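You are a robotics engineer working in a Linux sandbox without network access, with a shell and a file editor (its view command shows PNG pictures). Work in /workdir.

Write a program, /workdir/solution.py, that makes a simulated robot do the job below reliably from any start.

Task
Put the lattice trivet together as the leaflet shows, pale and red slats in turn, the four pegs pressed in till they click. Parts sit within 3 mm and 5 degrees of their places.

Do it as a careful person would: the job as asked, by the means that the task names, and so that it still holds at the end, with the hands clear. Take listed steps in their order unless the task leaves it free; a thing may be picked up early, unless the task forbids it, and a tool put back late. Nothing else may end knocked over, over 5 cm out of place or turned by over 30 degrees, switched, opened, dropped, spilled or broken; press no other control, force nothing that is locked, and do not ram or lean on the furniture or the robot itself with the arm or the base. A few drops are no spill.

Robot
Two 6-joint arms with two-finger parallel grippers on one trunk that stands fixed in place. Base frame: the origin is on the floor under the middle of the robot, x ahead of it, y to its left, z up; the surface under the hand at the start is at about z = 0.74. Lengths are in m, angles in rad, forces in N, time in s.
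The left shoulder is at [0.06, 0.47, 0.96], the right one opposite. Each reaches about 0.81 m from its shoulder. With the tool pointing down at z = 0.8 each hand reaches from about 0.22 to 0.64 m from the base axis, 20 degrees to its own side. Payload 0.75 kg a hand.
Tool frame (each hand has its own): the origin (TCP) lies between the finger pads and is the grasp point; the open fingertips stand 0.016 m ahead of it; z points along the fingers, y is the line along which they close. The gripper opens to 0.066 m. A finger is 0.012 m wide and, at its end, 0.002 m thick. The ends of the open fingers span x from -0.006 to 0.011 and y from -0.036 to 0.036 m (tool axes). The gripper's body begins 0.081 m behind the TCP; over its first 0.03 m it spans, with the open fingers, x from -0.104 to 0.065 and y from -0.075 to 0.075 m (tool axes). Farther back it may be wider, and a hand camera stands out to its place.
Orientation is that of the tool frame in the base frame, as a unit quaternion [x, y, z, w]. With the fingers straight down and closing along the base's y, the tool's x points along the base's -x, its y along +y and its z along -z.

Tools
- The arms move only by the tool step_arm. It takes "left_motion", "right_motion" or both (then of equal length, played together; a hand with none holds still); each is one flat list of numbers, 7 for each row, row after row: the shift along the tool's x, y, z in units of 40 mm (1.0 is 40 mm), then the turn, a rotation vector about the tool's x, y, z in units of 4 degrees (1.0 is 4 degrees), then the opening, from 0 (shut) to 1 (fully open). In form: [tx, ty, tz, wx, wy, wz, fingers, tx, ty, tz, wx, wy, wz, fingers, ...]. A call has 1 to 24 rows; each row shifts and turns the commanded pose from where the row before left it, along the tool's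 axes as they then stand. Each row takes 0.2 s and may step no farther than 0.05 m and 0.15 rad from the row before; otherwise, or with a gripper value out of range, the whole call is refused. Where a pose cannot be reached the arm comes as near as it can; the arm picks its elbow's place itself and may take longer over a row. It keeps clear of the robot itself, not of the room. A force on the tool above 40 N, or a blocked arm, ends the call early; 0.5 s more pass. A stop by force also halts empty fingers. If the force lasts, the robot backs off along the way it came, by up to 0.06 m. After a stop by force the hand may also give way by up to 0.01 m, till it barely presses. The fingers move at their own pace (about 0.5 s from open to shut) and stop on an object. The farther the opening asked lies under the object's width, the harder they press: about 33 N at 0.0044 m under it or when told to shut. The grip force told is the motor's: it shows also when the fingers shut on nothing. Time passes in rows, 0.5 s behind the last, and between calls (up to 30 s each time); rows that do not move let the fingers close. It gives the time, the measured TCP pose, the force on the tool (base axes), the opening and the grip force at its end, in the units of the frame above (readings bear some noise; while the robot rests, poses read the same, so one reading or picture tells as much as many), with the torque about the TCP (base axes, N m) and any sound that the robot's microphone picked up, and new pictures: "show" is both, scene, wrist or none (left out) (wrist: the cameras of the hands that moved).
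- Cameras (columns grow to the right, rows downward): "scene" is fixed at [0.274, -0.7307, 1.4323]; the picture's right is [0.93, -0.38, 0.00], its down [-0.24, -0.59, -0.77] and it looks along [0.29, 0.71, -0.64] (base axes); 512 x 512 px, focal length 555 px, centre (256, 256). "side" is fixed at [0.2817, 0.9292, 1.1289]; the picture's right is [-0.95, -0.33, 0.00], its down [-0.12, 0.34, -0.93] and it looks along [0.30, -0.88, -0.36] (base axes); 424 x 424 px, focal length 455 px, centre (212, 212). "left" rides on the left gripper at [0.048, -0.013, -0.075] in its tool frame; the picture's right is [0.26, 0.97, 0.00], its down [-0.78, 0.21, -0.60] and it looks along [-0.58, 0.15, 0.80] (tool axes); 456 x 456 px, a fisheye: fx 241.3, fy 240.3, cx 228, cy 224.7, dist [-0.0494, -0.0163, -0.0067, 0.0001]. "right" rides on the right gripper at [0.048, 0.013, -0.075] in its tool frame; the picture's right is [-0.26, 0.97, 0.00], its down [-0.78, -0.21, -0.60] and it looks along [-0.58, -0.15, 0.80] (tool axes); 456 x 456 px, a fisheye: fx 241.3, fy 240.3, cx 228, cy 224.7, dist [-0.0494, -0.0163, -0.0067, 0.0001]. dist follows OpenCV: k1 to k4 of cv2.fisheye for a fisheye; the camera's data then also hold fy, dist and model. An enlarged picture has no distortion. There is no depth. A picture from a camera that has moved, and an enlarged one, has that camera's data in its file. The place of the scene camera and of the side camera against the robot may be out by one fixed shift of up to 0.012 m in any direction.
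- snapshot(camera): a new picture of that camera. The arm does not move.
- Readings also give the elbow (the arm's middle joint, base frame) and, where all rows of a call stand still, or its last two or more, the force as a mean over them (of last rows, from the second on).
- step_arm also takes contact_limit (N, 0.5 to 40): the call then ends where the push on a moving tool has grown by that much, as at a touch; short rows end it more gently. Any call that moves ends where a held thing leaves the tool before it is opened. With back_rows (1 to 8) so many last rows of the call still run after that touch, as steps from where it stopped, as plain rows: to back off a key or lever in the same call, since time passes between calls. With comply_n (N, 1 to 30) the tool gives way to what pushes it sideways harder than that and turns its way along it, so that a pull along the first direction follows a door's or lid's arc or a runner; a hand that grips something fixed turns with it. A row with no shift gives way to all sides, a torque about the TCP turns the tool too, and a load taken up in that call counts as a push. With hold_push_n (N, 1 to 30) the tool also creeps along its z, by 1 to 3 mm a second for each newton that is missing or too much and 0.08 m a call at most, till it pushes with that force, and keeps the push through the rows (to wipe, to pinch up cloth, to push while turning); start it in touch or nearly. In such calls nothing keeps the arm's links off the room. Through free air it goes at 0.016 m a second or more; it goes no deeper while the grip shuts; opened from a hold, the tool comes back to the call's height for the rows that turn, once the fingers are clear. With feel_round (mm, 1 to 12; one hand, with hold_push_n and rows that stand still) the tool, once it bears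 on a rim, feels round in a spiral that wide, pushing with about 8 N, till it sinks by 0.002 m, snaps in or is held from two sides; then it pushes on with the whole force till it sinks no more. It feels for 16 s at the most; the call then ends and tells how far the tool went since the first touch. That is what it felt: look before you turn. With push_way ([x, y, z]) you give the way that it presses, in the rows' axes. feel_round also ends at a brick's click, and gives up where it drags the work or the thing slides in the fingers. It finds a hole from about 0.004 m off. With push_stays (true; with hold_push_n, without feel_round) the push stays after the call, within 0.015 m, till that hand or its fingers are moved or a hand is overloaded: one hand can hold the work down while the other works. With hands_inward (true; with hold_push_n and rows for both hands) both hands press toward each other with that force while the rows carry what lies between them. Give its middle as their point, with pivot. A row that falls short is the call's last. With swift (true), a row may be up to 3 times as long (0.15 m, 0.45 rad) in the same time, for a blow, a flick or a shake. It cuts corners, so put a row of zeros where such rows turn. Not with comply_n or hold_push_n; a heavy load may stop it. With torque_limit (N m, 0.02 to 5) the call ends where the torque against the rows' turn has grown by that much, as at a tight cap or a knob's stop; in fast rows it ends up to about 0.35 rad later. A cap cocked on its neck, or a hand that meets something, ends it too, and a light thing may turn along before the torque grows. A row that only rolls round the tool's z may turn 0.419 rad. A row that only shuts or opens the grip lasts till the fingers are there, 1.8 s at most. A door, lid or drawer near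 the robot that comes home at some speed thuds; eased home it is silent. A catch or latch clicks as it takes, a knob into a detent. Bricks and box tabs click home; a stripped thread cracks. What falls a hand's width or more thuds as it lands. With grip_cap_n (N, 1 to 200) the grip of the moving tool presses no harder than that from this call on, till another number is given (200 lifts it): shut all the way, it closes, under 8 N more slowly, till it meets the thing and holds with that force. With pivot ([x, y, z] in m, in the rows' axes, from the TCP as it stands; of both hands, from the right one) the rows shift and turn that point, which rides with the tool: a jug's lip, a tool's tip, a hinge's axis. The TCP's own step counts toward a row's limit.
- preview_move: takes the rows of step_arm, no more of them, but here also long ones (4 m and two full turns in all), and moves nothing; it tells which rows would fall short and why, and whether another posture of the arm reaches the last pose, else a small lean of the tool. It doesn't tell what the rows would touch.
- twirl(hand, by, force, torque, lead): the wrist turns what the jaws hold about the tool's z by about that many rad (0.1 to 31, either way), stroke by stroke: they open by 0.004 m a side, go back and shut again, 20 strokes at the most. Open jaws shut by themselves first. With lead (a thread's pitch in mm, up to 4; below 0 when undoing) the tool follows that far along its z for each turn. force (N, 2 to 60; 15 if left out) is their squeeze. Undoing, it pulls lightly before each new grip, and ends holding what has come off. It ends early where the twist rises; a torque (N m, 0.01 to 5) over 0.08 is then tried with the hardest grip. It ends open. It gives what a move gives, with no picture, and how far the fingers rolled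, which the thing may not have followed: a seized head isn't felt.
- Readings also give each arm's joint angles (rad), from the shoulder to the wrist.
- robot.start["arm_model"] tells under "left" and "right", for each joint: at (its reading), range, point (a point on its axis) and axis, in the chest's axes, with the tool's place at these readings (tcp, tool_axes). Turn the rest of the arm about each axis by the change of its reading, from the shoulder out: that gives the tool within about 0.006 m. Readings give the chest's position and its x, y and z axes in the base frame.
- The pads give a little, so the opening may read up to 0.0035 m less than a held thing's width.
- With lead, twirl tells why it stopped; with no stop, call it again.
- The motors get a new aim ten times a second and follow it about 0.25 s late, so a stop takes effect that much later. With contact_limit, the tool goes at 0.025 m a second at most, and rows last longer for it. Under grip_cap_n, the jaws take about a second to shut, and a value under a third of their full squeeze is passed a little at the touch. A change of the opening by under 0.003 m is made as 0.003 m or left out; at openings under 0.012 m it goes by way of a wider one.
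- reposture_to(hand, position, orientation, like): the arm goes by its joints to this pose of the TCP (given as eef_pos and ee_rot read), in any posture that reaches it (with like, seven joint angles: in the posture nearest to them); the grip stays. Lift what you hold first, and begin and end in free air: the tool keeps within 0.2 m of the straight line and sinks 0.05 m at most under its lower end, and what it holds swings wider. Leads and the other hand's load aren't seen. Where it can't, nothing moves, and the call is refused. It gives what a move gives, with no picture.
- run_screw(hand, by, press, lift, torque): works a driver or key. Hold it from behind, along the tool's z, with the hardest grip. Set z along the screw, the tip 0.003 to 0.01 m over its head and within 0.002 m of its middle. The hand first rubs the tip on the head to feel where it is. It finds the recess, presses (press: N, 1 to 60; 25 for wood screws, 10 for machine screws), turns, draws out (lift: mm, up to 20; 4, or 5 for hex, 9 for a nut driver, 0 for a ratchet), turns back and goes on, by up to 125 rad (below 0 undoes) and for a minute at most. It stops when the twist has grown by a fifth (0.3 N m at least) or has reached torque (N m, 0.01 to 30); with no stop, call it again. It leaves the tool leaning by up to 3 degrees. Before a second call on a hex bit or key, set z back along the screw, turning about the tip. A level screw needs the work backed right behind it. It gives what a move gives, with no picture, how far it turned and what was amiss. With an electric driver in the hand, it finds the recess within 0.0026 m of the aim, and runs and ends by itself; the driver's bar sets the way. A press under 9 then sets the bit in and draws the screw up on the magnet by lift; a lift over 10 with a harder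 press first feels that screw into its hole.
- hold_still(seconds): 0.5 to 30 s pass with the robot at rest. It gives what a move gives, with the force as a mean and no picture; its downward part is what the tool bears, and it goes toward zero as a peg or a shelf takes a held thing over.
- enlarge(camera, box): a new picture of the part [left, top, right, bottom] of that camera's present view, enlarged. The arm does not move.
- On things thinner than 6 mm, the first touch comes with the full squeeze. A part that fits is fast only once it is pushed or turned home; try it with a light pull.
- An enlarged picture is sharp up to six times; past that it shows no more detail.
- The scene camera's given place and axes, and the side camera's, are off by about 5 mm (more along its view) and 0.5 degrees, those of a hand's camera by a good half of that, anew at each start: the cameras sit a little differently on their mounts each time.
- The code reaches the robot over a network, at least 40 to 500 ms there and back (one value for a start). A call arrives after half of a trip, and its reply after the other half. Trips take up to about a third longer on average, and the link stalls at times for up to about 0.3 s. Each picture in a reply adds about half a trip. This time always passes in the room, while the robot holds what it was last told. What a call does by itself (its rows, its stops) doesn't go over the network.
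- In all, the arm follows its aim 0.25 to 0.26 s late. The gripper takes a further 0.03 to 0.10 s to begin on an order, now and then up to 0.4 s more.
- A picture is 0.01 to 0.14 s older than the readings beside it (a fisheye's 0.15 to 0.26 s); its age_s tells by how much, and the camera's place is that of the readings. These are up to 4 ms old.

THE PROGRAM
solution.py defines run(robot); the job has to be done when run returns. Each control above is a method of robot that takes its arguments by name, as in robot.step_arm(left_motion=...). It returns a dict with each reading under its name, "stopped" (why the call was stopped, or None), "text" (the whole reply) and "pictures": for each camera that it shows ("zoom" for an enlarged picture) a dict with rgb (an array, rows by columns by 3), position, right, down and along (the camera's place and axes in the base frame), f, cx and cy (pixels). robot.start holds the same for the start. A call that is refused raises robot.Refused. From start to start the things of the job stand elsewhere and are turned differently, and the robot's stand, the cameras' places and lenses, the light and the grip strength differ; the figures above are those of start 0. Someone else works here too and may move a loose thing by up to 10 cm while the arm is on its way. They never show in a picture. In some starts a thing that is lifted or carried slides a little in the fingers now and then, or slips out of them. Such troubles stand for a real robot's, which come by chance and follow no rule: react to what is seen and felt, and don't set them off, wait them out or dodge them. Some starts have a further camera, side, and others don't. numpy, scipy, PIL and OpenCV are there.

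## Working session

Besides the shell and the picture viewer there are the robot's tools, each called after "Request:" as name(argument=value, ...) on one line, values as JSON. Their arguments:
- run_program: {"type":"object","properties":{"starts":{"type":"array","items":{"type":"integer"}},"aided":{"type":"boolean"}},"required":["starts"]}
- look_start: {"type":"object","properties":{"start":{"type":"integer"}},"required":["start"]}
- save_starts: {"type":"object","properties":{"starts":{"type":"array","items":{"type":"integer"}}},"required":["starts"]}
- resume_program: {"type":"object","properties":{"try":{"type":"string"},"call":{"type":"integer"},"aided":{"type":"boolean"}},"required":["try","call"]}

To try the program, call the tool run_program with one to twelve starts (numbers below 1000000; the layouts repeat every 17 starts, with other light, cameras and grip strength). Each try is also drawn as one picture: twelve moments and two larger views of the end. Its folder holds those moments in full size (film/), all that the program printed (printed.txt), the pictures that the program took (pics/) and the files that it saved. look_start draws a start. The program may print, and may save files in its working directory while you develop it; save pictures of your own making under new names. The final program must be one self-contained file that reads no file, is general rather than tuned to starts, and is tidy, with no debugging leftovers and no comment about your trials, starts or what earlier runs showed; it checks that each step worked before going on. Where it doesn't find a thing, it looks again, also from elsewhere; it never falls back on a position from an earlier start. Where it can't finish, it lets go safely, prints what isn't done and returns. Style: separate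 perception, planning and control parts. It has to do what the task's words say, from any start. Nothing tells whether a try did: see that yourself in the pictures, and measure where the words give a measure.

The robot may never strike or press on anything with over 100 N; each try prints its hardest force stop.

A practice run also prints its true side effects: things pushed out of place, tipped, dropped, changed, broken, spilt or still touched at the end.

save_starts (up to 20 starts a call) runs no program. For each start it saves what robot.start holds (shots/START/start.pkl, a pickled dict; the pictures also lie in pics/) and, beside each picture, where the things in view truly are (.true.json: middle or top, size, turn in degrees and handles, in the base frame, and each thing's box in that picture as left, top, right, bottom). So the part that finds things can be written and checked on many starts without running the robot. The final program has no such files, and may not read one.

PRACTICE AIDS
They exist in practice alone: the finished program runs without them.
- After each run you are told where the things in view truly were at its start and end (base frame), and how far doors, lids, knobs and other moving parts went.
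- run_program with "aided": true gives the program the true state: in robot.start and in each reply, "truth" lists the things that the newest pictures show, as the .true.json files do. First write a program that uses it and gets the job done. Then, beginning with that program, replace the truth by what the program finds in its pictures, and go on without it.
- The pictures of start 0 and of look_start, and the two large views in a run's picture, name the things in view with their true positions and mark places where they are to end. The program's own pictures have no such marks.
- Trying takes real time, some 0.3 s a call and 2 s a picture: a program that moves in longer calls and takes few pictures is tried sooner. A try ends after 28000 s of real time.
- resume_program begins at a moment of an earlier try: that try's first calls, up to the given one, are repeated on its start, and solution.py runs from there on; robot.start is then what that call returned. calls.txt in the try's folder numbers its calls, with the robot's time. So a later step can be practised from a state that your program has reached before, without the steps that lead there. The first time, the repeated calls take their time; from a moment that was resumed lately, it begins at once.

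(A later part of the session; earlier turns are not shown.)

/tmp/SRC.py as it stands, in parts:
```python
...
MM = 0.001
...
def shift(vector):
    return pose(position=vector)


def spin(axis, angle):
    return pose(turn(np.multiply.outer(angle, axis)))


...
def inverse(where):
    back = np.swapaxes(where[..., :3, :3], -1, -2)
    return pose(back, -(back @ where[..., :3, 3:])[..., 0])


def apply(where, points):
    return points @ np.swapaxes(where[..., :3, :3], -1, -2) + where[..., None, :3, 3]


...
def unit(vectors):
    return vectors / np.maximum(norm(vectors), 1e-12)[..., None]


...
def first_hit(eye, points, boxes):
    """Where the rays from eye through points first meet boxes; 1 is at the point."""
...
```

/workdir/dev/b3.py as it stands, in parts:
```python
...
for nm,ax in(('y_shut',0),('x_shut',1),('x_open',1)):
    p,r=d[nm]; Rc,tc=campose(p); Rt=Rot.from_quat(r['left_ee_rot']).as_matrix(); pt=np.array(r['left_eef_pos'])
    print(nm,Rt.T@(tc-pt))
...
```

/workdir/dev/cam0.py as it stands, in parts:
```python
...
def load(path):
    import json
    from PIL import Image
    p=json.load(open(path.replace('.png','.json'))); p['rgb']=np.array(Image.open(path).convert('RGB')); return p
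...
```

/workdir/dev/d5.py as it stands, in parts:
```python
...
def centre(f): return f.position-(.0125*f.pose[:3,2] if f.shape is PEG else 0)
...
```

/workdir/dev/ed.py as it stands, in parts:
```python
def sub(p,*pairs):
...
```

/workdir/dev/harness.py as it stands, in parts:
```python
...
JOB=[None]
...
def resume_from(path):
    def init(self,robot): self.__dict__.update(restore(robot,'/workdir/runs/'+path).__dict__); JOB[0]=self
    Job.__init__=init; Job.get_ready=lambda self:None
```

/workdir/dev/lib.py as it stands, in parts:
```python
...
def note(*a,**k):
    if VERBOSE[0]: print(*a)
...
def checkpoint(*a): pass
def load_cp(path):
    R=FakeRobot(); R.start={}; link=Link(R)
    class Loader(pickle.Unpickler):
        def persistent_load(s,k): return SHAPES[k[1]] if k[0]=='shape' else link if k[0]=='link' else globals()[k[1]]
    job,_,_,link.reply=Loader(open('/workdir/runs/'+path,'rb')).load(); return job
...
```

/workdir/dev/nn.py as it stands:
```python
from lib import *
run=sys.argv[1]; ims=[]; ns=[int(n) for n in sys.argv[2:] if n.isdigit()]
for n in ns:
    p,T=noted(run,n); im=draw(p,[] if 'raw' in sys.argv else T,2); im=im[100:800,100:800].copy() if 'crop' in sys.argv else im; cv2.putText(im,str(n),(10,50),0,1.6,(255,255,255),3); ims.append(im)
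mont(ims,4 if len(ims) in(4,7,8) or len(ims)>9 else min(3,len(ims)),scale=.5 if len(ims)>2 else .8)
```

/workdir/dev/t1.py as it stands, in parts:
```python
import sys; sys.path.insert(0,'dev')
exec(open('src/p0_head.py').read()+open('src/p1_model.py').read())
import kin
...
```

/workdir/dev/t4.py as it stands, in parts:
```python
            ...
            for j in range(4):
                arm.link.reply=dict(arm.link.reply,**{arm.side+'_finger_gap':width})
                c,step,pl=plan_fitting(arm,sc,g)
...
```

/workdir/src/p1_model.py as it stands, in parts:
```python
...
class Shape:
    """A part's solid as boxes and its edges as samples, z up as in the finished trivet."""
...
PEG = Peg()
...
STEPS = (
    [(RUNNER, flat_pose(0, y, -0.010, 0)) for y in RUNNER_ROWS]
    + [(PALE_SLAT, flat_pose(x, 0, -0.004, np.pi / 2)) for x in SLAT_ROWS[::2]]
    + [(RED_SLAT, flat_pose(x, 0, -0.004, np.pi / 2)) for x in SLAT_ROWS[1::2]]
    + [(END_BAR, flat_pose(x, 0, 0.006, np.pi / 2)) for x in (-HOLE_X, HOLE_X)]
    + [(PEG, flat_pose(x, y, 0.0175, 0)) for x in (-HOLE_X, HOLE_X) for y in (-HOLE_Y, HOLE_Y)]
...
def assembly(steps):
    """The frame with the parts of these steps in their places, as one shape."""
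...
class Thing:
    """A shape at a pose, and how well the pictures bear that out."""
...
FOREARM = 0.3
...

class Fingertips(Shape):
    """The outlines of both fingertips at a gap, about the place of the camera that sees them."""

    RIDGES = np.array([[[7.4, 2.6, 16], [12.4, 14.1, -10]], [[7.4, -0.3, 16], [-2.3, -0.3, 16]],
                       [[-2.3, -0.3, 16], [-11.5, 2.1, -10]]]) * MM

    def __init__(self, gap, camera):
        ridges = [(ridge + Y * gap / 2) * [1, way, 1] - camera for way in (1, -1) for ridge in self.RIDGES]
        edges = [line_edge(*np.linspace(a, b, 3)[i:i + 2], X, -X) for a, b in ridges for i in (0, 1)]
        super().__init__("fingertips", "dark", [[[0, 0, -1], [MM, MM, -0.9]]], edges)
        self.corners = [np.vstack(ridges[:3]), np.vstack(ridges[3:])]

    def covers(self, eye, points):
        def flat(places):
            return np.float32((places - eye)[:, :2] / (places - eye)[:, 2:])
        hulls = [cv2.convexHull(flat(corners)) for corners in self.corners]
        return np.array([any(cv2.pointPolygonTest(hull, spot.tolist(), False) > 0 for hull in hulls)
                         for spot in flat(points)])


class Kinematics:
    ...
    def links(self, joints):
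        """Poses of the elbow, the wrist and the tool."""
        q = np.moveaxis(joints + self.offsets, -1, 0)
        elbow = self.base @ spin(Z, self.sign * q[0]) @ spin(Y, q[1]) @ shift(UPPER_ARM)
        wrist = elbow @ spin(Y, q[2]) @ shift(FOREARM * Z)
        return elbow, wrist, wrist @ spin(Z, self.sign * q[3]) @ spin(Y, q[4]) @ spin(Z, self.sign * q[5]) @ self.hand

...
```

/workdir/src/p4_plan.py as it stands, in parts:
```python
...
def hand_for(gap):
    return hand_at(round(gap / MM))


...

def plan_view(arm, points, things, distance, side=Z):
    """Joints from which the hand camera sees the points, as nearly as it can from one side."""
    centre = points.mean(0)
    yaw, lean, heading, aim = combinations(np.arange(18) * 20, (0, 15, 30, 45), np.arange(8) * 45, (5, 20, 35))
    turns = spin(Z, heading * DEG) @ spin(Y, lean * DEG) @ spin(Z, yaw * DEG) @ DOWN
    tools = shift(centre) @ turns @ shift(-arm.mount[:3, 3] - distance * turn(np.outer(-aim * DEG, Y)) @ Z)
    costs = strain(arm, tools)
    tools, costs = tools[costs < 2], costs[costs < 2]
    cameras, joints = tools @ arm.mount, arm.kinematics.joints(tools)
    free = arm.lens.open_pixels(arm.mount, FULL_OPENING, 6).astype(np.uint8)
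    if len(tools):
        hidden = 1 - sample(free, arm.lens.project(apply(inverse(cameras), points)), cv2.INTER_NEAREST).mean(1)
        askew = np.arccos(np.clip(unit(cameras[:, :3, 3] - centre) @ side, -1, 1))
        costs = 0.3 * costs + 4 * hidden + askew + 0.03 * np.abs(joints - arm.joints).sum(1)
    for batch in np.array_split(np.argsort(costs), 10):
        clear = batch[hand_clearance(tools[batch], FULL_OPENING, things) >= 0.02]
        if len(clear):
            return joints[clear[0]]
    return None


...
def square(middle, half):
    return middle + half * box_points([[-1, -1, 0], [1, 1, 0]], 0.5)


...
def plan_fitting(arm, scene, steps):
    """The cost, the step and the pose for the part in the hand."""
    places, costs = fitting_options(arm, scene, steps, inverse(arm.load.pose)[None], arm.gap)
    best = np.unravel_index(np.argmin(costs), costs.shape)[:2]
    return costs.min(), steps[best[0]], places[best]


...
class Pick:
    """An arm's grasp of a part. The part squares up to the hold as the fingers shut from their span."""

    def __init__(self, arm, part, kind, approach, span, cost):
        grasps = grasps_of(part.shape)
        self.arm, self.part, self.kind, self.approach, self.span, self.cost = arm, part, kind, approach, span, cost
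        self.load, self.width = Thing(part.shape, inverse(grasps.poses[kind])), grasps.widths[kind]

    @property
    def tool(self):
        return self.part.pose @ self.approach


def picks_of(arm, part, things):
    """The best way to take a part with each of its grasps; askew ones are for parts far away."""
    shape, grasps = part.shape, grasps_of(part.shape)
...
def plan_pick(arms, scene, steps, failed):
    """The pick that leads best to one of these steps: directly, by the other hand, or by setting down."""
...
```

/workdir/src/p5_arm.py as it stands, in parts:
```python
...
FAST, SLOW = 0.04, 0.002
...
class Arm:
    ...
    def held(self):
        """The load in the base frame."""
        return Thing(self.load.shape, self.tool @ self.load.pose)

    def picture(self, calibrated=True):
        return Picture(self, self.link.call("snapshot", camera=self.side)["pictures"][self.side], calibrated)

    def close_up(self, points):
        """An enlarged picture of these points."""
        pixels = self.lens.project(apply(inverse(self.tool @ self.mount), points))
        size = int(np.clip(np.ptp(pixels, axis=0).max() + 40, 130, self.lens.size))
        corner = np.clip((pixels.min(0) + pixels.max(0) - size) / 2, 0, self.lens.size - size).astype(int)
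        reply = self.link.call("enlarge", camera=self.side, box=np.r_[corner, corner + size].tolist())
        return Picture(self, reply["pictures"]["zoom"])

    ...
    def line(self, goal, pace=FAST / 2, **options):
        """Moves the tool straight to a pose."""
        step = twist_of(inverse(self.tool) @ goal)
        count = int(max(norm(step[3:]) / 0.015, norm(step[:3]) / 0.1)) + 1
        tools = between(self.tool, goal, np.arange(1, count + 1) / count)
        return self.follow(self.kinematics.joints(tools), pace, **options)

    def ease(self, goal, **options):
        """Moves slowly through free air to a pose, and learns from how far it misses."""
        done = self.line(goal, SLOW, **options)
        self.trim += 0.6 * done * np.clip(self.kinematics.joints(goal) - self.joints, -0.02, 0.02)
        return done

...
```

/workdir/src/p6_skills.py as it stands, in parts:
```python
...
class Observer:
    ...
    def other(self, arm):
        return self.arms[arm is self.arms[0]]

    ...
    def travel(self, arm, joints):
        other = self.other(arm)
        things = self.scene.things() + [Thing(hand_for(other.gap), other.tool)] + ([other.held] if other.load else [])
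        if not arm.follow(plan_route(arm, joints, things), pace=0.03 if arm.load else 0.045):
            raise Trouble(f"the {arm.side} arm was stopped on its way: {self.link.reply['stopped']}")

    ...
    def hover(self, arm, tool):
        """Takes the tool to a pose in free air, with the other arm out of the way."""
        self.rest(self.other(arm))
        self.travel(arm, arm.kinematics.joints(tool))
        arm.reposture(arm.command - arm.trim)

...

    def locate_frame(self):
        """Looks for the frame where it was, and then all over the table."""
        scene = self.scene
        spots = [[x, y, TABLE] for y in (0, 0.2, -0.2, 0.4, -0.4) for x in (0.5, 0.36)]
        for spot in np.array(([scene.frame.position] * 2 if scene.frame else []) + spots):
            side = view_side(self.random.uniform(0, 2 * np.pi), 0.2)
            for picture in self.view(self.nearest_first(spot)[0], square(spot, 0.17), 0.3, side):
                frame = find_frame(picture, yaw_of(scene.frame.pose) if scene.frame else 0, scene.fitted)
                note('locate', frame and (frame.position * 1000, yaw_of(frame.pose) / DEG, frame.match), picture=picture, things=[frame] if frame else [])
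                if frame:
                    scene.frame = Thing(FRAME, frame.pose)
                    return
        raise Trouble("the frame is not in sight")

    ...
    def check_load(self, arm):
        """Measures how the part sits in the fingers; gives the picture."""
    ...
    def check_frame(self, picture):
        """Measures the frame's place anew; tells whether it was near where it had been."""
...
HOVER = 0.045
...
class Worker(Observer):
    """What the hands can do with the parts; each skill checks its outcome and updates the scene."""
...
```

```bash
cd /workdir; grep -v 'reply' runs/035_start12/notes.txt | sed -n '12,130p' | cut -c1-200
```

```text
#524  stage [ 0.5 -1.9  0.2] [ 0.7 -2.6  1.5]
#525 [n106] load 0.611 0.710 [ 0.5 -8.2  0.2 -0.5  0.1  0.2] 0.027
#525  down True -0.902 0.760
#534 [n107] seat 8 0.630 0.790 [33.7 -3.9 -2.3  0.3 -1.8  0. ]
#534 [n108] seat 8 0.630 0.790 [33.7 -3.9 -2.3  0.3 -1.8  0. ]
#534  == checkpoint [10, 11, 12, 13] clock 1242 cpu 3
#540 [n109] search [542.9 398.8 760. ] 0.045 [('peg', array([543., 400., 750.]), 76, 0.72, 0.75)]
#540 [n110] search [542.9 398.8 760. ] 0.045 [('peg', array([543., 400., 750.]), 76, 0.72, 0.75)]
#540  PICK peg left [542.6 399.5 750.2] 0.276 0.018 0.018 16.697
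#544 [n111] pick peg 0.703 0.780 0.826 [38.5 11.8 -8.9  1.1  0.2 -0.1]
#547  close_on [-2.2 -0.6 -0.6 -0.3  0.3 -0.4] None
#548  gap 0.017
#550 [n112] load 0.835 0.633 [ -2.  -24.5   3.5  -1.1   0.   -1. ] 0.017
#551 [n113] closely 0.854 0.633 [ -0.9 -26.2   1.7  -1.    0.2  -1.2]
#551  fit peg 10 0.162 left 58.858
#555 [n114] load 0.942 0.609 [-4.2 -0.7  6.9  0.4 -0.1 -0.2] 0.016
#556 [n115] closely 0.825 0.627 [-4.7  0.1  7.8  0.6 -0.1 -0.7]
#556 [n116] frame 0.685 0.474 [ 5.3 -4.6  4.4  3.5 -1.2 -0.6]
#557 [n117] hole 0.594 [-0.1 -0.8 -0. ]
#559  entry [ 3.3  2.9  1.5 -0.3 -0.4 -0.4] [-3.3  3.9  2.2]
#560  stage [ 1.5 -4.1  8.9] [-6.2  8.4 15.8]
#561  fit peg 10 0.130 left 58.732
#564 [n118] load 0.927 0.625 [ 3.1  1.2 -4.9 -0.6 -0.3  0.4] 0.016
#565 [n119] closely 0.784 0.616 [ 12.2   2.1 -20.   -0.1   0.1  -0.7]
#565 [n120] frame 0.670 0.466 [ 0.5  0.2 -1.  -0.2  0.3  0.2]
#566 [n121] hole 0.708 [ 0.5 -0.5 -0. ]
#568  entry [-5.9  0.8 10.4  0.5  0.9 -0.2] [-3.8  4.1  2.4]
#569  stage [ 1.6 -3.   9.1] [-2.8  5.2 12.3]
#570  fit peg 10 0.201 left 58.827
#573 [n122] load 0.924 0.615 [-3.2  6.   5.4 -0.5 -0.2  0.8] 0.016
#574 [n123] closely 0.735 0.616 [ 1.2  0.1 -2.1  0.1 -0.  -0.3]
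#574 [n124] frame 0.675 0.470 [ 0.9 -2.3  3.   0.9 -1.1  0. ]
#575 [n125] hole 0.622 [ 0.2 -0.8 -0. ]
#577  entry [-1.   2.4  3.4 -0.2  0.3  0.4] [0.5 1.3 4.6]
#579  stage [ 0.2 -2.9  9.4] [-7.2  7.7 16.2]
#580  fit peg 10 0.216 left 58.856
#583 [n126] load 0.894 0.619 [ 0.5 70.2 -0.6 -1.5 -0.1  2. ] 0.016
#584 [n127] closely 0.882 0.623 [  6.7  73.3 -11.7  -1.    0.2   1. ]
#584 [n128] frame 0.677 0.472 [-0.4  0.9  1.2 -0.2  0.4 -0. ]
#585 [n129] hole 0.591 [ 0.1 -1.  -0. ]
#587  entry [ 0.4 -0.3 -1.1 -0.2  0.1  0.4] [-4.   3.6  2.9]
#589  stage [ 1.4 -3.6  9.2] [-5.4  7.8 13.3]
#590  fit peg 10 0.207 left 63.057
#593 [n130] load 0.927 0.626 [-2.6 18.8  5.1 -0.5 -0.1  0.3] 0.016
#594 [n131] closely 0.870 0.613 [-2.3 28.4  4.8 -0.3 -0.  -0. ]
#594 [n132] frame 0.678 0.453 [-0.6  2.1  2.4  0.2  0.2 -0.4]
#595 [n133] hole 0.609 [ 0.1 -0.6 -0. ]
#597  entry [ 5.9 -0.8  0.9 -0.3  0.2 -0.5] [-4.   4.1  4. ]
#599  stage [ 1.3 -2.1  9.2] [-4.7  5.3 11.6]
#600  TROUBLE the peg does not go into its place
#613 [n134] search [358.9 181.3 760. ] 0.050 [('peg', array([360., 183., 751.]), 75, 0.85, 0.81)]
#613 [n135] search [358.9 181.3 760. ] 0.050 [('peg', array([360., 183., 751.]), 75, 0.85, 0.81)]
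#613  drags 0.000 0 False
#613  == checkpoint [10, 11, 12, 13] clock 1404 cpu 10
#613  PICK peg left [359.9 183.4 750.6] 0.190 0.018 0.018 15.691
#617 [n136] pick peg 0.859 0.715 0.827 [14.6 39.2 -3.8  1.1  0.1 -0.2]
#620  close_on [-0.9  6.3 -0.2 -0.2  0.6  0.1] None
#621  gap 0.017
#623 [n137] load 0.923 0.611 [ 2.3  8.2 -4.1 -0.1  0.1 -0.2] 0.017
#624 [n138] closely 0.796 0.611 [ 4.7 -0.4 -8.1  0.2  0.2 -1.2]
#624  fit peg 11 0.099 left 60.168
#627 [n139] load 0.788 0.616 [ 0.7 -0.1 -1.2  0.1 -0.  -0.1] 0.017
#628 [n140] closely 0.764 0.621 [  1.8 -17.1  -2.9   0.5   0.   -1.4]
#628 [n141] frame 0.652 0.700 [-0.3  2.  -6.7 -0.7 -0.   0.1]
#629 [n142] hole 0.642 [ 0.2  0.1 -0. ]
#631  entry [ 4.   6.4 -0.7 -0.5 -0.2  0.3] [-6.   4.   2.1]
#632  stage [ 1.9 -2.5  9.1] [-9.8  8.  14.5]
#633  fit peg 11 0.114 left 59.147
#636 [n143] load 0.755 0.611 [ 3.2 15.  -5.3 -0.6 -0.2  1.1] 0.017
#637 [n144] closely 0.811 0.615 [ 5.   2.9 -8.3 -0.3 -0.   0.3]
#637 [n145] frame 0.669 0.702 [-2.8 -0.9 -0.6  0.5 -0.3 -0.1]
#638 [n146] hole 0.634 [ 0.9  0.3 -0. ]
#640  entry [-1.1 -2.5  3.4 -0.3  0.3 -0.2] [-3.5  2.5  2.2]
#642  stage [ 2.  -2.3  9.2] [-3.8  4.8 13. ]
#643  fit peg 10 0.121 left 59.483
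#646 [n147] load 0.854 0.615 [ 0.3 -6.5 -0.4 -0.1 -0.1 -0.8] 0.017
#647 [n148] closely 0.755 0.624 [ -0.6 -20.3   1.1   0.4  -0.2  -2.1]
#647 [n149] frame 0.661 0.445 [ 1.8 -2.3  3.1 -0.1  0.8 -0.2]
#648 [n150] hole 0.673 [ 0.5 -0.1 -0. ]
#650  entry [ 4.4  0.9 -0.5 -0.4 -0.3 -0.1] [-4.5  4.7  2.3]
#652  stage [ 0.9 -4.   8.8] [-5.7  6.9 14.3]
#653  fit peg 10 0.184 left 58.297
#656 [n151] load 0.860 0.588 [-4.8 35.7  7.6 -1.8  0.1  0.7] 0.016
#657 [n152] closely 0.857 0.611 [-1.4 81.7  2.4 -2.2  0.3  1.6]
#657 [n153] frame 0.665 0.458 [ 1.  -4.6 -1.9  1.6 -0.8  0.6]
#658 [n154] hole 0.578 [ 0.2 -0.6 -0. ]
#660  entry [ 2.3  1.   1.4  0.3 -0.7  0.1] [-4.6  4.2  3.5]
#662  stage [ 0.7 -2.8  9. ] [-6.5  8.1 15. ]
#663  fit peg 10 0.231 left 63.058
#666 [n155] load 0.918 0.572 [-0.5 25.5  1.  -0.8 -0.2 -0.2] 0.016
#667 [n156] closely 0.743 0.579 [ 0.6 23.8 -1.  -0.5 -0.1 -0.8]
#667 [n157] frame 0.637 0.445 [-0.9  3.2  5.  -0.5  0.3 -0.7]
#668 [n158] hole 0.543 [ 0.4 -0.6 -0. ]
#670  entry [-2.7 -2.2 -3.4 -0.4 -0.1 -0.6] [-3.1  3.6  2.7]
#672  stage [ 0.8 -3.5  9.6] [-5.9  7.  15.4]
#673  TROUBLE the peg does not go into its place
#686 [n159] search [359.6 180.2 760. ] 0.050 [('peg', array([359., 181., 750.]), 80, 0.83, 0.79)]
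#686 [n160] search [359.6 180.2 760. ] 0.050 [('peg', array([359., 181., 750.]), 80, 0.83, 0.79)]
#686  drags 0.000 0 False
#686  == checkpoint [10, 11, 12, 13] clock 1551 cpu 16
#686  PICK peg left [359.2 180.6 749.8] 0.992 0.018 0.018 38.147
#689 [n161] pick peg 0.888 0.845 0.801 [ 10.9 -21.4  -1.9   0.3  -0.2   0.2]
#692  close_on [ 4.1 -5.7  3.  -0.2  0.6 -0.7] None
#693  gap 0.016
#694  TROUBLE the peg has left the left hand
#703 [n162] search [360.3 181.2 760. ] 0.050 [('peg', array([355., 151., 749.]), 79, 0.79, 0.76)]
#703 [n163] search [360.3 181.2 760. ] 0.050 [('peg', array([355., 151., 749.]), 79, 0.79, 0.76)]
#703  drags 0.000 0 False
#703  == checkpoint [10, 11, 12, 13] clock 1586 cpu 18
#703  PICK peg left [354.8 150.9 749.5] 0.394 0.018 0.018 25.111
#707 [n164] pick peg 0.884 0.790 0.823 [ 1.5 -0.5 -0.9 -0.   0.  -0.6]
#710  close_on [-0.7 -0.4  5.7  0.   0.2 -0.2] None
#711  gap 0.016
#712  TROUBLE the peg has left the left hand
#722 [n165] search [351.5 149.2 760. ] 0.050 [('peg', array([353., 147., 750.]), 79, 0.87, 0.84)]
#722 [n166] search [351.5 149.2 760. ] 0.050 [('peg', array([353., 147., 750.]), 79, 0.87, 0.84)]
#722  drags 0.000 0 False
#722  == checkpoint [10, 11, 12, 13] clock 1627 cpu 20
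#728 [n167] search [377.2 354.1 760. ] 0.045 [('peg', array([376., 353., 750.]), 78, 0.89, 0.85)]
```

```bash
cd /workdir; ls -l --time-style=full-iso runs/035_start12/{solution.py,cp_*,n102.pkl,film.png} | awk '{print $7,$9}' | sort | cut -c1-8,19- | tr '\n' ' '; cd dev; python3 nn.py 035_start12 114 115 116 117 121 125 142 146
```

```text
00:00:00 runs/035_start12/film.png 00:00:06 runs/035_start12/cp_1566.pkl 00:08:11 runs/035_start12/cp_1648.pkl 22:42:58 runs/035_start12/solution.py 23:01:36 runs/035_start12/cp_506.pkl 23:01:42 runs/035_start12/n102.pkl 23:02:33 runs/035_start12/cp_534.pkl 23:06:20 runs/035_start12/cp_613.pkl 23:10:00 runs/035_start12/cp_686.pkl 23:10:27 runs/035_start12/cp_703.pkl 23:10:59 runs/035_start12/cp_722.pkl 23:15:38 runs/035_start12/cp_803.pkl 23:20:23 runs/035_start12/cp_879.pkl 23:26:37 runs/035_start12/cp_960.pkl 23:31:50 runs/035_start12/cp_1037.pkl 23:36:44 runs/035_start12/cp_1103.pkl 23:38:16 runs/035_start12/cp_1127.pkl 23:42:49 runs/035_start12/cp_1201.pkl 23:43:28 runs/035_start12/cp_1226.pkl 23:45:45 runs/035_start12/cp_1283.pkl 23:47:37 runs/035_start12/cp_1330.pkl 23:48:50 runs/035_start12/cp_1364.pkl 23:50:35 runs/035_start12/cp_1404.pkl 23:55:03 runs/035_start12/cp_1486.pkl 23:56:16 runs/035_start12/cp_1510.pkl 23:57:09 runs/035_start12/cp_1525.pkl 23:58:28 runs/035_start12/cp_1542.pkl 
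```

View /workdir/pics/m.png

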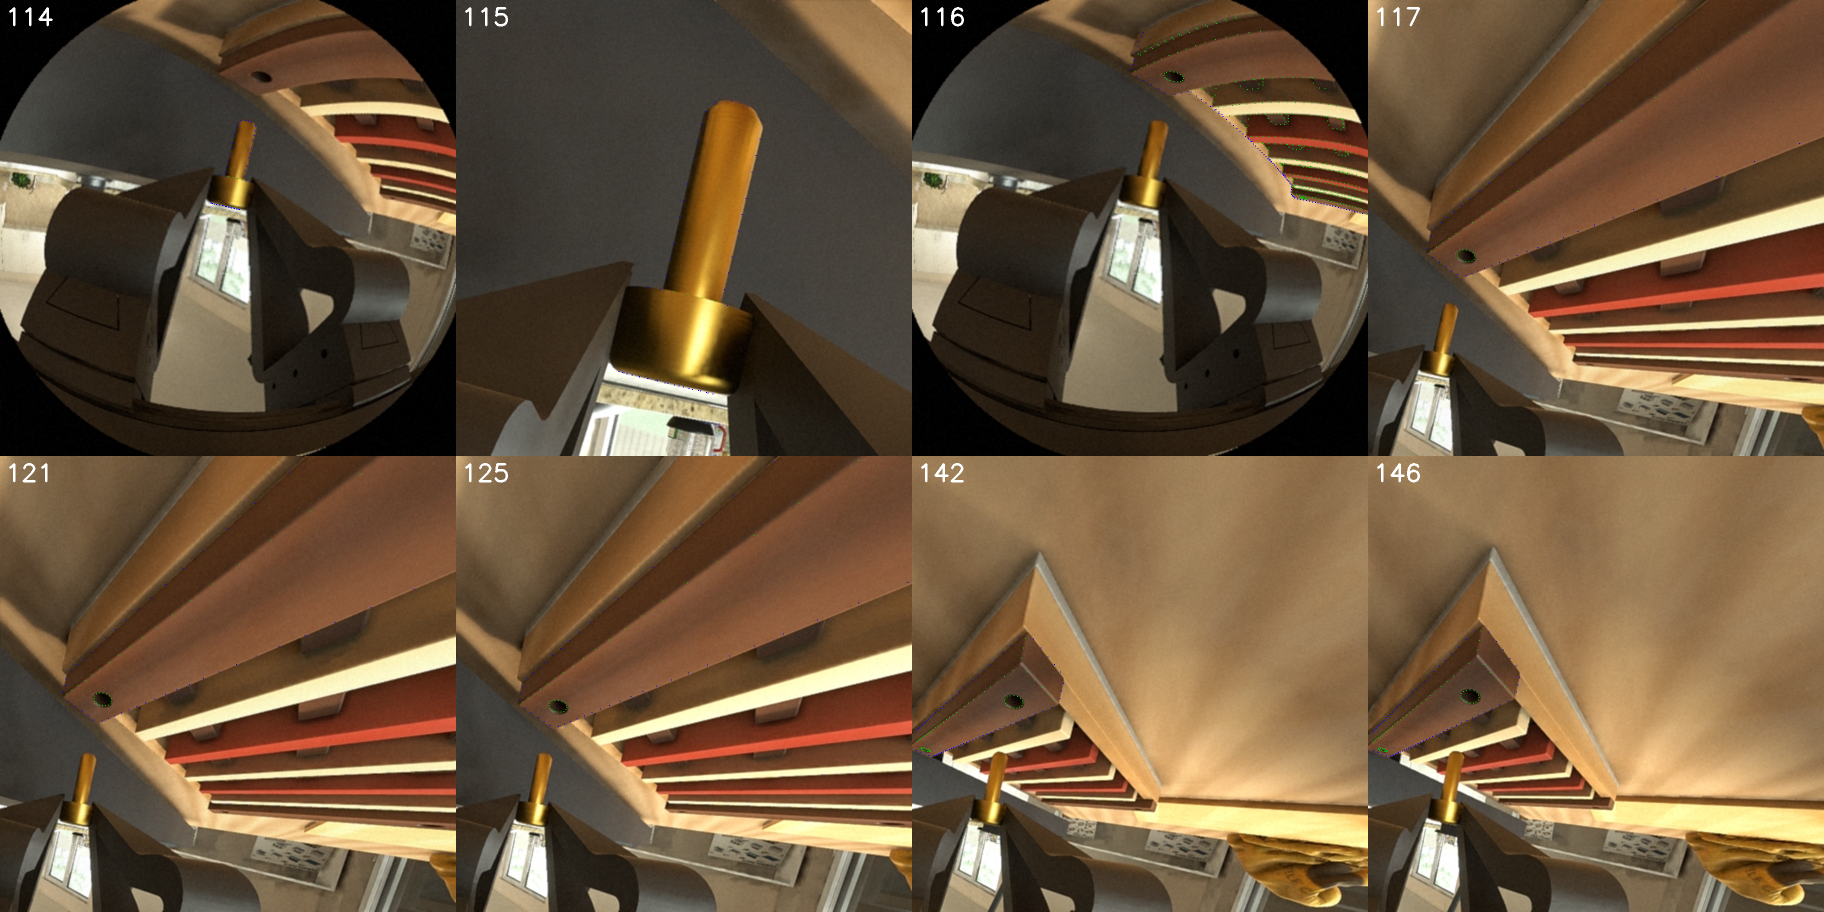

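```bash
cd /workdir; grep -v 'reply' runs/035_start12/notes.txt | sed -n '131,700p' | grep -E 'PICK|fit peg|stage|TROUBLE|press|touch|push|seat|handover|locate|drag' | cut -c1-130 | awk 'NR<175'
```

```text
#728  PICK peg left [376.3 353.2 749.7] 1.201 0.018 0.018 27.433
#739  fit peg 10 0.079 left 54.455
#748  stage [ 0.9 -1.6 10.6] [-6.3 11.1 16.3]
#749  fit peg 10 0.079 left 54.725
#758  stage [ 1.7 -2.  10.7] [-6.6 10.9 16.9]
#759  fit peg 10 0.080 left 54.323
#768  stage [ 1.6 -4.5 11.1] [-6.4  9.3 17.2]
#769  fit peg 10 0.079 left 53.752
#778  stage [ 1.4 -4.2 10.4] [-6.4 11.2 18.6]
#779  fit peg 10 0.080 left 53.866
#788  stage [ 0.4 -3.2 10.6] [-4.8  7.5 15.9]
#789  TROUBLE the peg does not go into its place
#803  drags 0.000 0 False
#803  PICK peg left [479.1 460.  750. ] 0.307 0.018 0.018 29.314
#814  fit peg 10 0.063 left 49.783
#824  stage [ 1.4 -2.8 11. ] [-2.4  7.6 17.8]
#825  fit peg 10 0.063 left 49.884
#834  stage [ 0.8 -2.6 11.9] [-5.2 11.7 17.5]
#835  fit peg 10 0.062 left 48.149
#844  stage [ 1.8 -2.6 11.8] [-5.2 12.7 18. ]
#845  fit peg 10 0.062 left 47.351
#854  stage [ 0.6 -2.5 11.5] [-4.5 10.6 17.6]
#855  fit peg 10 0.116 left 43.784
#864  stage [ 3.9 -2.8 10.8] [-2.8 10.9 17.1]
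#865  TROUBLE the peg does not go into its place
#879  drags 0.000 0 False
#879  PICK peg left [436.  479.9 750.5] 0.368 0.018 0.018 35.950
#889  fit peg 10 0.044 left 39.927
#899  stage [ 0.6 -2.3 12. ] [-2.4  9.5 17.5]
#900  fit peg 10 0.044 left 39.909
#909  stage [ 4.1 -1.3 10.2] [-1.8  8.1 16. ]
#910  fit peg 11 0.051 left 34.872
#919 [n233] locate None
#922 [n234] locate None
#925 [n235] locate None
#928 [n236] locate None
#931 [n237] locate None
#934 [n238] locate None
#937 [n239] locate None
#940 [n240] locate None
#943 [n241] locate None
#946 [n242] locate None
#946  TROUBLE the frame is not in sight
#960  drags 0.000 0 False
#960  PICK peg left [418.8 459.5 749.4] 0.416 0.018 0.018 43.732
#970  fit peg 10 0.041 left 36.862
#980  stage [ 4.3 -2.2 10.8] [-0.6  7.3 16.7]
#981  fit peg 11 0.037 left 29.246
#991  stage [ 0.3  0.3 -0.8] [-2.4  1.4  2.2]
#993  stage [ 1.  -1.4  7.9] [-7.5  9.2 11.9]
#994  fit peg 11 0.008 left 23.121
#1003  stage [ 3.  -3.5  8.6] [-2.3  3.   9.7]
#1004  fit peg 10 0.000 left 16.406
#1013  stage [0.8 0.6 7.3] [-1.5  2.7  1.4]
#1014  fit peg 10 0.014 left 18.460
#1023  stage [ 0.9 -0.2  7.9] [-2.2  4.   0.3]
#1024  TROUBLE the peg does not go into its place
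#1037  drags 0.000 0 False
#1037  PICK peg left [497.6 479.7 750.7] 0.291 0.018 0.018 18.130
#1047  fit peg 10 0.119 left 59.677
#1056  stage [ 1.2 -2.5  7.1] [-5.4  7.3 12.3]
#1057  fit peg 10 0.119 left 59.232
#1065  stage [ 1.9 -3.4  8.5] [-5.5  7.6 15.7]
#1066  fit peg 10 0.139 left 59.055
#1075  stage [ 0.6 -3.2  7.5] [-5.9  9.2 13.6]
#1076  fit peg 11 0.118 left 59.497
#1085  stage [-0.4  1.  -0.4] [-6.1  3.   2.4]
#1087  stage [1.  1.  4.1] [-7.5  4.3  6.6]
#1088  fit peg 11 0.109 left 62.891
#1097  stage [-1.1 -0.5  0.2] [-8.5  3.9  1.8]
#1099  stage [ 0.2 -0.   2.2] [-10.5   8.    7.7]
#1100  stage [-0.2  0.2  1.2] [-3.3  0.2 -0.2]
#1106  press left 0.427
#1109  touch [ 0.9 -2.4 11.7] [-0.6  0.7  0.5]
#1110  push 6 [ 6.4 -1.3  3.9] [-0.2  1.8 10.8] [ 1.4 -1.5  9.4]
#1111  push 9 [ 6.4 -1.3  3.9] [-0.2  1.9 10.7] [ 3.  -3.6 13.9]
#1112  push 12 [ 2.4 -3.1 -0.1] [-0.1  1.4 10.8] [ 4.1 -3.1 15.1]
#1113  push 15 [ 0.5  0.9 -0.2] [ 0.3  0.9 10. ] [-0.5  2.8 15.5]
#1114  push 18 [ 4.5 -3.1 -0.4] [0.2 1.6 4.8] [ 3.9 -4.1 14.3]
#1115  push 21 [ 0.7  1.1 -0.6] [0.5 1.2 2.9] [ 2.7 -0.9 18.9]
#1116  push 24 [-1.3  1.2 -0.6] [ 0.4 -0.2  2.3] [-1.2  2.8 21.8]
#1117  push 27 [-1.3  1.2 -0.6] [ 0.4 -0.5  2.2] [ 1.6 -1.8 25.5]
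#1118  push 30 [-1.2  3.1 -0.6] [ 0.4 -0.6  2.2] [ 2.   1.8 28.5]
#1119  push 33 [-1.2  3.1 -0.6] [ 0.3 -0.5  2.2] [ 2.2 -1.2 31.9]
#1127 [n294] seat 11 0.736 0.527 [-2.   3.2  0.9 -0.4 -0.1  1.8]
#1127 [n295] seat 11 0.736 0.527 [-2.   3.2  0.9 -0.4 -0.1  1.8]
#1127  PICK peg left [352.9 146.9 750. ] 1.653 0.018 0.018 33.694
#1137  fit peg 10 0.060 left 48.416
#1145  stage [ 4.  -2.2  9. ] [-4.2 11.9 15.1]
#1146  fit peg 10 0.061 left 48.439
#1155  stage [ 3.1 -1.5  9.9] [-2.5  9.9 15.4]
#1156  fit peg 10 0.044 left 40.641
#1165  stage [ 5.5 -2.3  8.8] [-1.3  9.3 14.3]
#1166  fit peg 10 0.041 left 36.542
#1175  stage [ 4.1 -2.6  8.8] [-1.2  8.  15.1]
#1176  fit peg 10 0.031 left 25.067
#1185  stage [ 4.9 -3.2  8.7] [-1.   7.6 13.4]
#1186  TROUBLE the peg does not go into its place
#1201  drags 0.000 0 False
#1201  PICK peg left [505.1 479.9 749.6] 0.334 0.018 0.018 23.982
#1210  TROUBLE the peg has left the left hand
#1226  drags 0.000 0 False
#1232  PICK peg left [430.3 437.8 749.9] 0.358 0.018 0.018 17.539
#1242  fit peg 10 0.123 left 60.865
#1250  stage [ 1.9 -3.8 10.4] [-5.3  7.4 16.8]
#1251  fit peg 10 0.123 left 60.173
#1259  stage [ 0.6 -4.4 10. ] [-6.5  8.5 17.2]
#1260  fit peg 10 0.127 left 62.578
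#1269  stage [ 0.5 -3.2 10.1] [-6.6  6.9 18.1]
#1270  fit peg 10 inf left 65.248
#1270  TROUBLE the peg does not go into its place
#1283  drags 0.000 0 False
#1283  PICK peg left [342.7 170.1 749.7] 0.397 0.018 0.018 19.315
#1294  fit peg 10 0.124 left 59.889
#1302  stage [ 0.5 -4.5 10.8] [-6.6  8.6 18.1]
#1303  fit peg 10 0.125 left 59.651
#1311  stage [-0.4 -5.3 10.7] [-6.4  6.1 13.3]
#1312  fit peg 10 0.916 left 62.902
#1315  TROUBLE reposture_to was refused: it found no way there; nothing moved
#1317  TROUBLE the left arm was stopped on its way: stopped in row 21 (left hand): the force on the tool passed its limit at 40 N 
#1330  drags 0.000 0 False
#1330  PICK peg left [347.9 189.2 749.7] 0.390 0.018 0.018 30.550
#1341  fit peg 10 0.061 left 48.118
#1350 [n364] locate (array([321.8,  -9. , 765.1]), np.float64(-75.76170541767895), np.float64(0.545274486000081))
#1350  TROUBLE the frame has been moved
#1364  drags 0.000 0 False
#1364  PICK peg left [455.9 463.  749.8] 0.310 0.018 0.018 23.371
#1374  fit peg 10 0.062 left 55.044
#1384 [n373] locate None
#1387 [n374] locate None
#1390 [n375] locate (array([342.6, -91.7, 765.6]), np.float64(-75.78612416972857), np.float64(0.6264067407595958))
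#1390  TROUBLE the frame has been moved
#1404  drags 0.000 0 False
#1410  PICK peg left [661.9 396.3 750.2] 1.448 0.018 0.018 23.366
#1420  fit peg 10 0.438 left 60.218
#1430  stage [ 2.4 -1.6  6.4] [-5.   7.   9.7]
#1431  fit peg 10 0.166 left 60.187
#1440  stage [ 1.5 -1.3  5.8] [-3.4  4.9  6.6]
#1441  fit peg 10 0.154 left 60.387
#1450  stage [ 1.3 -1.5  5.5] [-5.2  5.7  8.3]
#1451  fit peg 10 0.143 left 60.397
#1460  stage [ 0.7 -1.5  5.4] [-5.5  6.2  7.1]
#1461  fit peg 10 0.144 left 60.390
#1470  stage [-0.6 -1.3 -0.5] [-4.6  3.6  2.1]
#1472  stage [-1.2 -1.5  3.1] [-5.5  5.5  6.5]
#1473  TROUBLE the peg does not go into its place
#1486  drags 0.000 0 False
#1486  PICK peg left [439.5 237.9 760.1] 0.154 0.018 0.018 14.738
#1496  fit peg 10 0.100 left 47.777
#1505  stage [-1.5 -2.   0.2] [-6.8  6.   4.3]
#1506  stage [-1.2 -1.8  0.7] [-3.2  2.5  4.2]
#1507  stage [-0.4 -1.8  0.4] [ 1.8 -4.7 -3.2]
#1513  press left 0.699
#1516  touch [ 0.7 -2.5  6.2] [ 0.2  0.7 -0.3]
#1517  push 6 [-9.7  5.9  2.8] [-2.9  1.8  6. ] [-0.3 -3.5 14.9]
#1518  push 9 [-9.7  5.9  2.8] [-2.9  1.9  5.9] [-1.6  1.6 15.4]
#1519  push 12 [-1.   1.  -1.2] [-1.2  0.7  5.9] [-1.3 -1.5 18.6]
#1520  push 15 [-0.8 -1.   0.8] [-0.9  0.5  5.9] [-5.2  6.1 19.7]
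#1521  push 18 [-0.8 -1.   0.9] [-0.7  0.3  5.9] [-4.7  6.6 20.6]
#1522  push 21 [-0.8 -1.   4.8] [-0.8  0.2  5.8] [-4.2  3.1 23.7]
#1523  push 24 [1.  1.2 0.8] [-0.9 -0.   6. ] [-2.7 -3.1 29.6]
#1528  press left 0.740
#1531  touch [-0.3 -2.6  6.7] [-0.7  1.4  3.5]
#1532  push 6 [-8.2  2.9  1.1] [-2.3  0.4  6.8] [ 0.6 -1.8 12.7]
#1533  push 9 [-2.   1.6 -1. ] [-1.6 -0.6  6.3] [ 1.7 -4.  14.8]
#1534  push 12 [-2.   1.6 -1. ] [-1.4 -0.6  6.3] [-2.3 -1.3 15.5]
#1535  push 15 [2.  2.  0.9] [-1.2 -0.7  6.2] [ 1.  -8.7 22. ]
#1536  push 18 [1.7 3.9 2.9] [-1.2 -0.3  6.2] [-0.5 -6.2 23. ]
#1537  push 21 [ 1.7  4.  -3.3] [-1.4 -0.   6.3] [-0.6 -7.3 26.3]
#1538  push 24 [2.  2.  0.9] [-1.3  0.2  6.2] [-1.2 -6.2 27.3]
#1539  push 27 [-2.2  3.5 -1.1] [-1.9  0.9  6.4] [-3.7 -3.3 27.1]
#1540  push 30 [-2.   1.5  0.9] [-1.7  0.9  6.3] [-2.3 -5.7 33.2]
#1545  press left 0.626
#1548  touch [-0.7  0.8  0.1] [ 0.7 -1.9  2.2]
```

```bash
cd /workdir; grep 'reply' runs/035_start12/notes.txt | cut -c1-260 | sed -n '1,40p'; grep -E '^#(98[0-9]|99[0-9]|100[0-9]|101[0-3]) ' runs/035_start12/notes.txt | cut -c1-150; sed -n '556,562p' runs/035_start12/calls.txt | cut -c1-200
```

```text
#524     reply ['stopped in row 5 (left hand): touch']
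#551     reply ['2.96 times; it has an f, cx and cy of its own']
#556     reply ['2.96 times; it has an f, cx and cy of its own']
#557     reply ['0.75 times; it has an f, cx and cy of its own']
#565     reply ['2.97 times; it has an f, cx and cy of its own']
#566     reply ['0.74 times; it has an f, cx and cy of its own']
#574     reply ['2.94 times; it has an f, cx and cy of its own']
#575     reply ['0.74 times; it has an f, cx and cy of its own']
#584     reply ['2.94 times; it has an f, cx and cy of its own']
#585     reply ['0.74 times; it has an f, cx and cy of its own']
#594     reply ['2.89 times; it has an f, cx and cy of its own']
#595     reply ['0.72 times; it has an f, cx and cy of its own']
#624     reply ['2.93 times; it has an f, cx and cy of its own']
#628     reply ['2.91 times; it has an f, cx and cy of its own']
#629     reply ['0.74 times; it has an f, cx and cy of its own']
#637     reply ['2.91 times; it has an f, cx and cy of its own']
#638     reply ['0.74 times; it has an f, cx and cy of its own']
#647     reply ['2.89 times; it has an f, cx and cy of its own']
#648     reply ['0.74 times; it has an f, cx and cy of its own']
#657     reply ['2.89 times; it has an f, cx and cy of its own']
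#658     reply ['0.75 times; it has an f, cx and cy of its own']
#667     reply ['2.87 times; it has an f, cx and cy of its own']
#668     reply ['0.72 times; it has an f, cx and cy of its own']
#694     reply ['stopped in row 5 (left hand): the held thing left the tool; the commanded pose is now the measured one']
#712     reply ['stopped in row 7 (left hand): the held thing left the tool; the commanded pose is now the measured one']
#739     reply ['2.96 times; it has an f, cx and cy of its own']
#744     reply ['2.96 times; it has an f, cx and cy of its own']
#745     reply ['0.76 times; it has an f, cx and cy of its own']
#753     reply ['2.96 times; it has an f, cx and cy of its own']
#754     reply ['0.76 times; it has an f, cx and cy of its own']
#763     reply ['2.99 times; it has an f, cx and cy of its own']
#764     reply ['0.76 times; it has an f, cx and cy of its own']
#773     reply ['2.99 times; it has an f, cx and cy of its own']
#774     reply ['0.75 times; it has an f, cx and cy of its own']
#783     reply ['3.01 times; it has an f, cx and cy of its own']
#784     reply ['0.75 times; it has an f, cx and cy of its own']
#814     reply ['2.95 times; it has an f, cx and cy of its own']
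#819     reply ['2.96 times; it has an f, cx and cy of its own']
#820     reply ['0.77 times; it has an f, cx and cy of its own']
#829     reply ['2.97 times; it has an f, cx and cy of its own']
#980  stage [ 4.3 -2.2 10.8] [-0.6  7.3 16.7]
#981  fit peg 11 0.037 left 29.246
#985 [n252] load 0.770 0.501 [   3.6 -163.8   -1.8    0.9   -0.1   -1.3] 0.016
#986     reply ['3.09 times; it has an f, cx and cy of its own']
#986 [n253] closely 0.917 0.504 [  -2.6 -159.6    1.3    0.9   -0.    -1.7]
#986 [n254] frame 0.429 0.170 [ 6.9  8.  20.2 -0.1  6.1  5.4]
#987     reply ['2.31 times; it has an f, cx and cy of its own']
#987 [n255] hole 0.515 [ 0.4  1.5 -0. ]
#989  entry [-4.5  1.2 -0.8 -0.8  1.2 -0.4] [-0.8 -2.9  8.6]
#991  stage [ 0.3  0.3 -0.8] [-2.4  1.4  2.2]
#993  stage [ 1.  -1.4  7.9] [-7.5  9.2 11.9]
#994  fit peg 11 0.008 left 23.121
#997 [n256] load 0.876 0.467 [ -11.1 -109.3    4.6    0.8    0.1   -0.2] 0.016
#998     reply ['3.11 times; it has an f, cx and cy of its own']
#998 [n257] closely 0.910 0.476 [ -27.3 -110.1   10.2    0.7   -0.2   -0.3]
#998 [n258] frame 0.619 0.553 [ 12.7  22.1 -44.2  -0.1  -4.2  -2.4]
#999     reply ['2.17 times; it has an f, cx and cy of its own']
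#999 [n259] hole 0.417 [ 0.3  3.1 -0. ]
#1001  entry [-0.5  3.4  1.4  0.1 -0.8 -0.5] [-1.8  4.9  0.4]
#1003  stage [ 3.  -3.5  8.6] [-2.3  3.   9.7]
#1004  fit peg 10 0.000 left 16.406
#1007 [n260] load 0.876 0.478 [11.4 38.7 -3.3 -0.4 -0.2 -0.1] 0.016
#1008     reply ['3.11 times; it has an f, cx and cy of its own']
#1008 [n261] closely 0.889 0.488 [14.2 41.2 -4.  -0.3  0.1 -0.5]
#1008 [n262] frame 0.587 0.361 [ 4.7  4.2  7.2 -1.  -0.4  1. ]
#1009     reply ['2.15 times; it has an f, cx and cy of its own']
#1009 [n263] hole 0.244 [ 1.2 -2.6 -0. ]
#1011  entry [-1.9 -1.4  4.1 -0.3 -0.3 -2.1] [ 0.9 -0.2  2.2]
#1013  stage [0.8 0.6 7.3] [-1.5  2.7  1.4]
556 1289.5 s enlarge
557 1290.7 s enlarge
558 1294.2 s step_arm
559 1296.1 s step_arm
560 1300.3 s step_arm
561 1302.4 s step_arm
562 1303.7 s step_arm
```

```bash
cd /workdir/dev; cat > x.py <<'EOF'
from ed import sub
sub('src/p1_model.py',
('''class Fingertips(Shape):''','''FOREARM_BULK = Shape("forearm", "dark", [[[-0.035, -0.035, -0.03], [0.035, 0.035, FOREARM + 0.03]]])


class Fingertips(Shape):'''))
sub('src/p5_arm.py',
('''    def picture(self, calibrated=True):''','''    @property
    def bulk(self):
        """The hand, the forearm and the load, as things in the other arm's way."""
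        forearm = self.kinematics.links(self.joints)[0] @ spin(Y, self.joints[2])
        return [Thing(hand_for(self.gap), self.tool), Thing(FOREARM_BULK, forearm)] + ([self.held] if self.load else [])

    def picture(self, calibrated=True):'''),
("size = int(np.clip(np.ptp(pixels, axis=0).max() + 40, 130, self.lens.size))","size = int(np.clip(np.ptp(pixels, axis=0).max() + 30, 80, self.lens.size))"))
sub('src/p4_plan.py',
('''def plan_view(arm, points, things, distance, side=Z):
    """Joints from which the hand camera sees the points, as nearly as it can from one side."""''',
'''def plan_view(arm, points, things, distance, side=Z, screens=()):
    """Joints from which the hand camera sees the points past the screens, as nearly as it can from one side."""'''),
('''        costs = 0.3 * costs + 4 * hidden''','''        for screen in screens:
            back, grown = inverse(screen.pose), screen.shape.boxes + np.array([[-0.004], [0.004]])
            hidden += first_hit(apply(back, centre[None])[0], apply(back, cameras[:, :3, 3]), grown) < 1
        costs = 0.3 * costs + 4 * hidden'''))
sub('src/p6_skills.py',
('''        other = self.other(arm)
        things = self.scene.things() + [Thing(hand_for(other.gap), other.tool)] + ([other.held] if other.load else [])
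''','''        things = self.scene.things() + self.other(arm).bulk
'''),
('''    def locate_frame(self):''','''    def watch(self, arm, spot):
        """Has the other arm look at a spot under an arm's hand from the side; tells whether it can."""
        helper = self.other(arm)
        across = unit(arm.tool[:3, 1] * [1, 1, 0])
        side = unit(across * np.sign(across @ (helper.kinematics.shoulder - spot)) + 0.6 * Z)
        for distance in (0.26, 0.36, 0.46):
            joints = plan_view(helper, square(spot, 0.05), self.scene.things() + arm.bulk, distance, side, arm.bulk[:2])
            if joints is not None:
                self.travel(helper, joints)
                return True
        return False

    def locate_frame(self):'''))
EOF
python3 x.py; cat > x1.py <<'EOF'
resume_from('034_start12/cp_506.pkl')
_fit=Worker.fit
class Done(Exception): pass
def fit(self,arm,steps):
    scene,shape=self.scene,arm.load.shape
    if shape is not PEG: return _fit(self,arm,steps)
    cost, step, place = plan_fitting(arm, scene, steps)
    place = inverse(scene.frame.pose) @ place
    self.hover(arm, scene.frame.pose @ shift(HOVER * Z) @ place @ inverse(arm.load.pose))
    self.check_frame(self.check_load(arm))
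    hole=(scene.frame.pose @ STEPS[step][1] @ shift(-PEG.HEAD / 2 * Z))[:3,3]
    checkpoint(JOB[0],'hover')
    ok=self.watch(arm,hole+0.004*Z); helper=self.other(arm)
    note('watch',ok,(helper.tool@helper.mount)[:3,3]*1000,hole*1000)
    trivet=Thing(assembly(tuple(sorted(scene.fitted))),scene.frame.pose)
    note('wide',picture=helper.picture(),things=[arm.held,trivet])
    tool=scene.frame.pose @ place @ inverse(arm.load.pose)
    def shots(tag):
        pts=np.vstack([arm.held.points,square(hole,0.012)])
        for a in (arm,helper): note(tag,(arm.tool-tool)[:3,3]*1000,arm.force,picture=a.close_up(pts),things=[arm.held,trivet])
    for h in (30,23):
        arm.ease(shift(h*MM*Z)@tool); shots(h)
    arm.line(shift(12*MM*Z)@tool,SLOW,contact_limit=4); shots('touch')
    arm.line(shift(23*MM*Z)@tool,SLOW); shots('up')
    arm.line(shift(10*MM*Z)@tool,SLOW); shots('pushed')
    arm.line(shift(30*MM*Z)@tool,SLOW)
    raise Done()
Worker.fit=fit
_run=run
def run(robot):
    try: _run(robot)
    except Done: pass
EOF
cd ..; python3 build.py dev/harness.py dev/x1.py; cat > dev/e4.py <<'EOF'
from lib import *
job=load_cp('035_start12/cp_534.pkl'); sc=job.scene; w=job.worker; arm=job.arms[0]
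k=plan_pick(job.arms,sc,[10,11,12,13],[]); arm.load=k.load
def put(arm,tool):
    t=arm.nominal.tool(arm.kinematics.joints(tool))
    arm.link.reply.update({arm.side+'_eef_pos':t[:3,3],arm.side+'_ee_rot':Rotation.from_matrix(t[:3,:3]).as_quat(),arm.side+'_finger_gap':.017})
for step in (10,11,12,13):
    c,_,pl=plan_fitting(arm,sc,[step]); 
    if not np.isfinite(c): print(step,c); continue
    put(arm,shift(.045*Z)@pl@inverse(arm.load.pose))
    hole=(sc.frame.pose @ STEPS[step][1] @ shift(-PEG.HEAD / 2 * Z))[:3,3]
    w.travel=lambda a,j: print(step,c,hole,(a.kinematics.tool(j)@a.mount)[:3,3]-hole,(arm.tool@arm.mount)[:3,3]-hole,j)
    t=time.time(); w.watch(arm,hole+.004*Z); print(time.time()-t)
EOF
cd dev; python3 e4.py
```

```text
10 0.11958209069234327 [0.21 0.06 0.78] [ 0.14 -0.19  0.12] [0.07 0.07 0.06] [ 0.72  0.62  1.51  0.89  1.23 -1.72]
0.03445076942443848
11 0.09769403599554077 [0.34 0.08 0.78] [ 0.15 -0.13  0.18] [0.07 0.07 0.06] [ 0.76  0.76  1.04  0.47  1.02 -2.42]
0.018900156021118164
12 0.5519723545834812 [ 0.26 -0.2   0.78] [-0.13 -0.15  0.18] [-0.07  0.07  0.06] [ 1.42 -0.4   2.66 -0.65  0.93  0.41]
0.05654025077819824
13 1.136461605386013 [ 0.39 -0.17  0.78] [-0.17 -0.15  0.14] [-0.07  0.07  0.06] [ 1.13 -0.05  2.6  -1.32  0.73  0.82]
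0.053115129470825195
```

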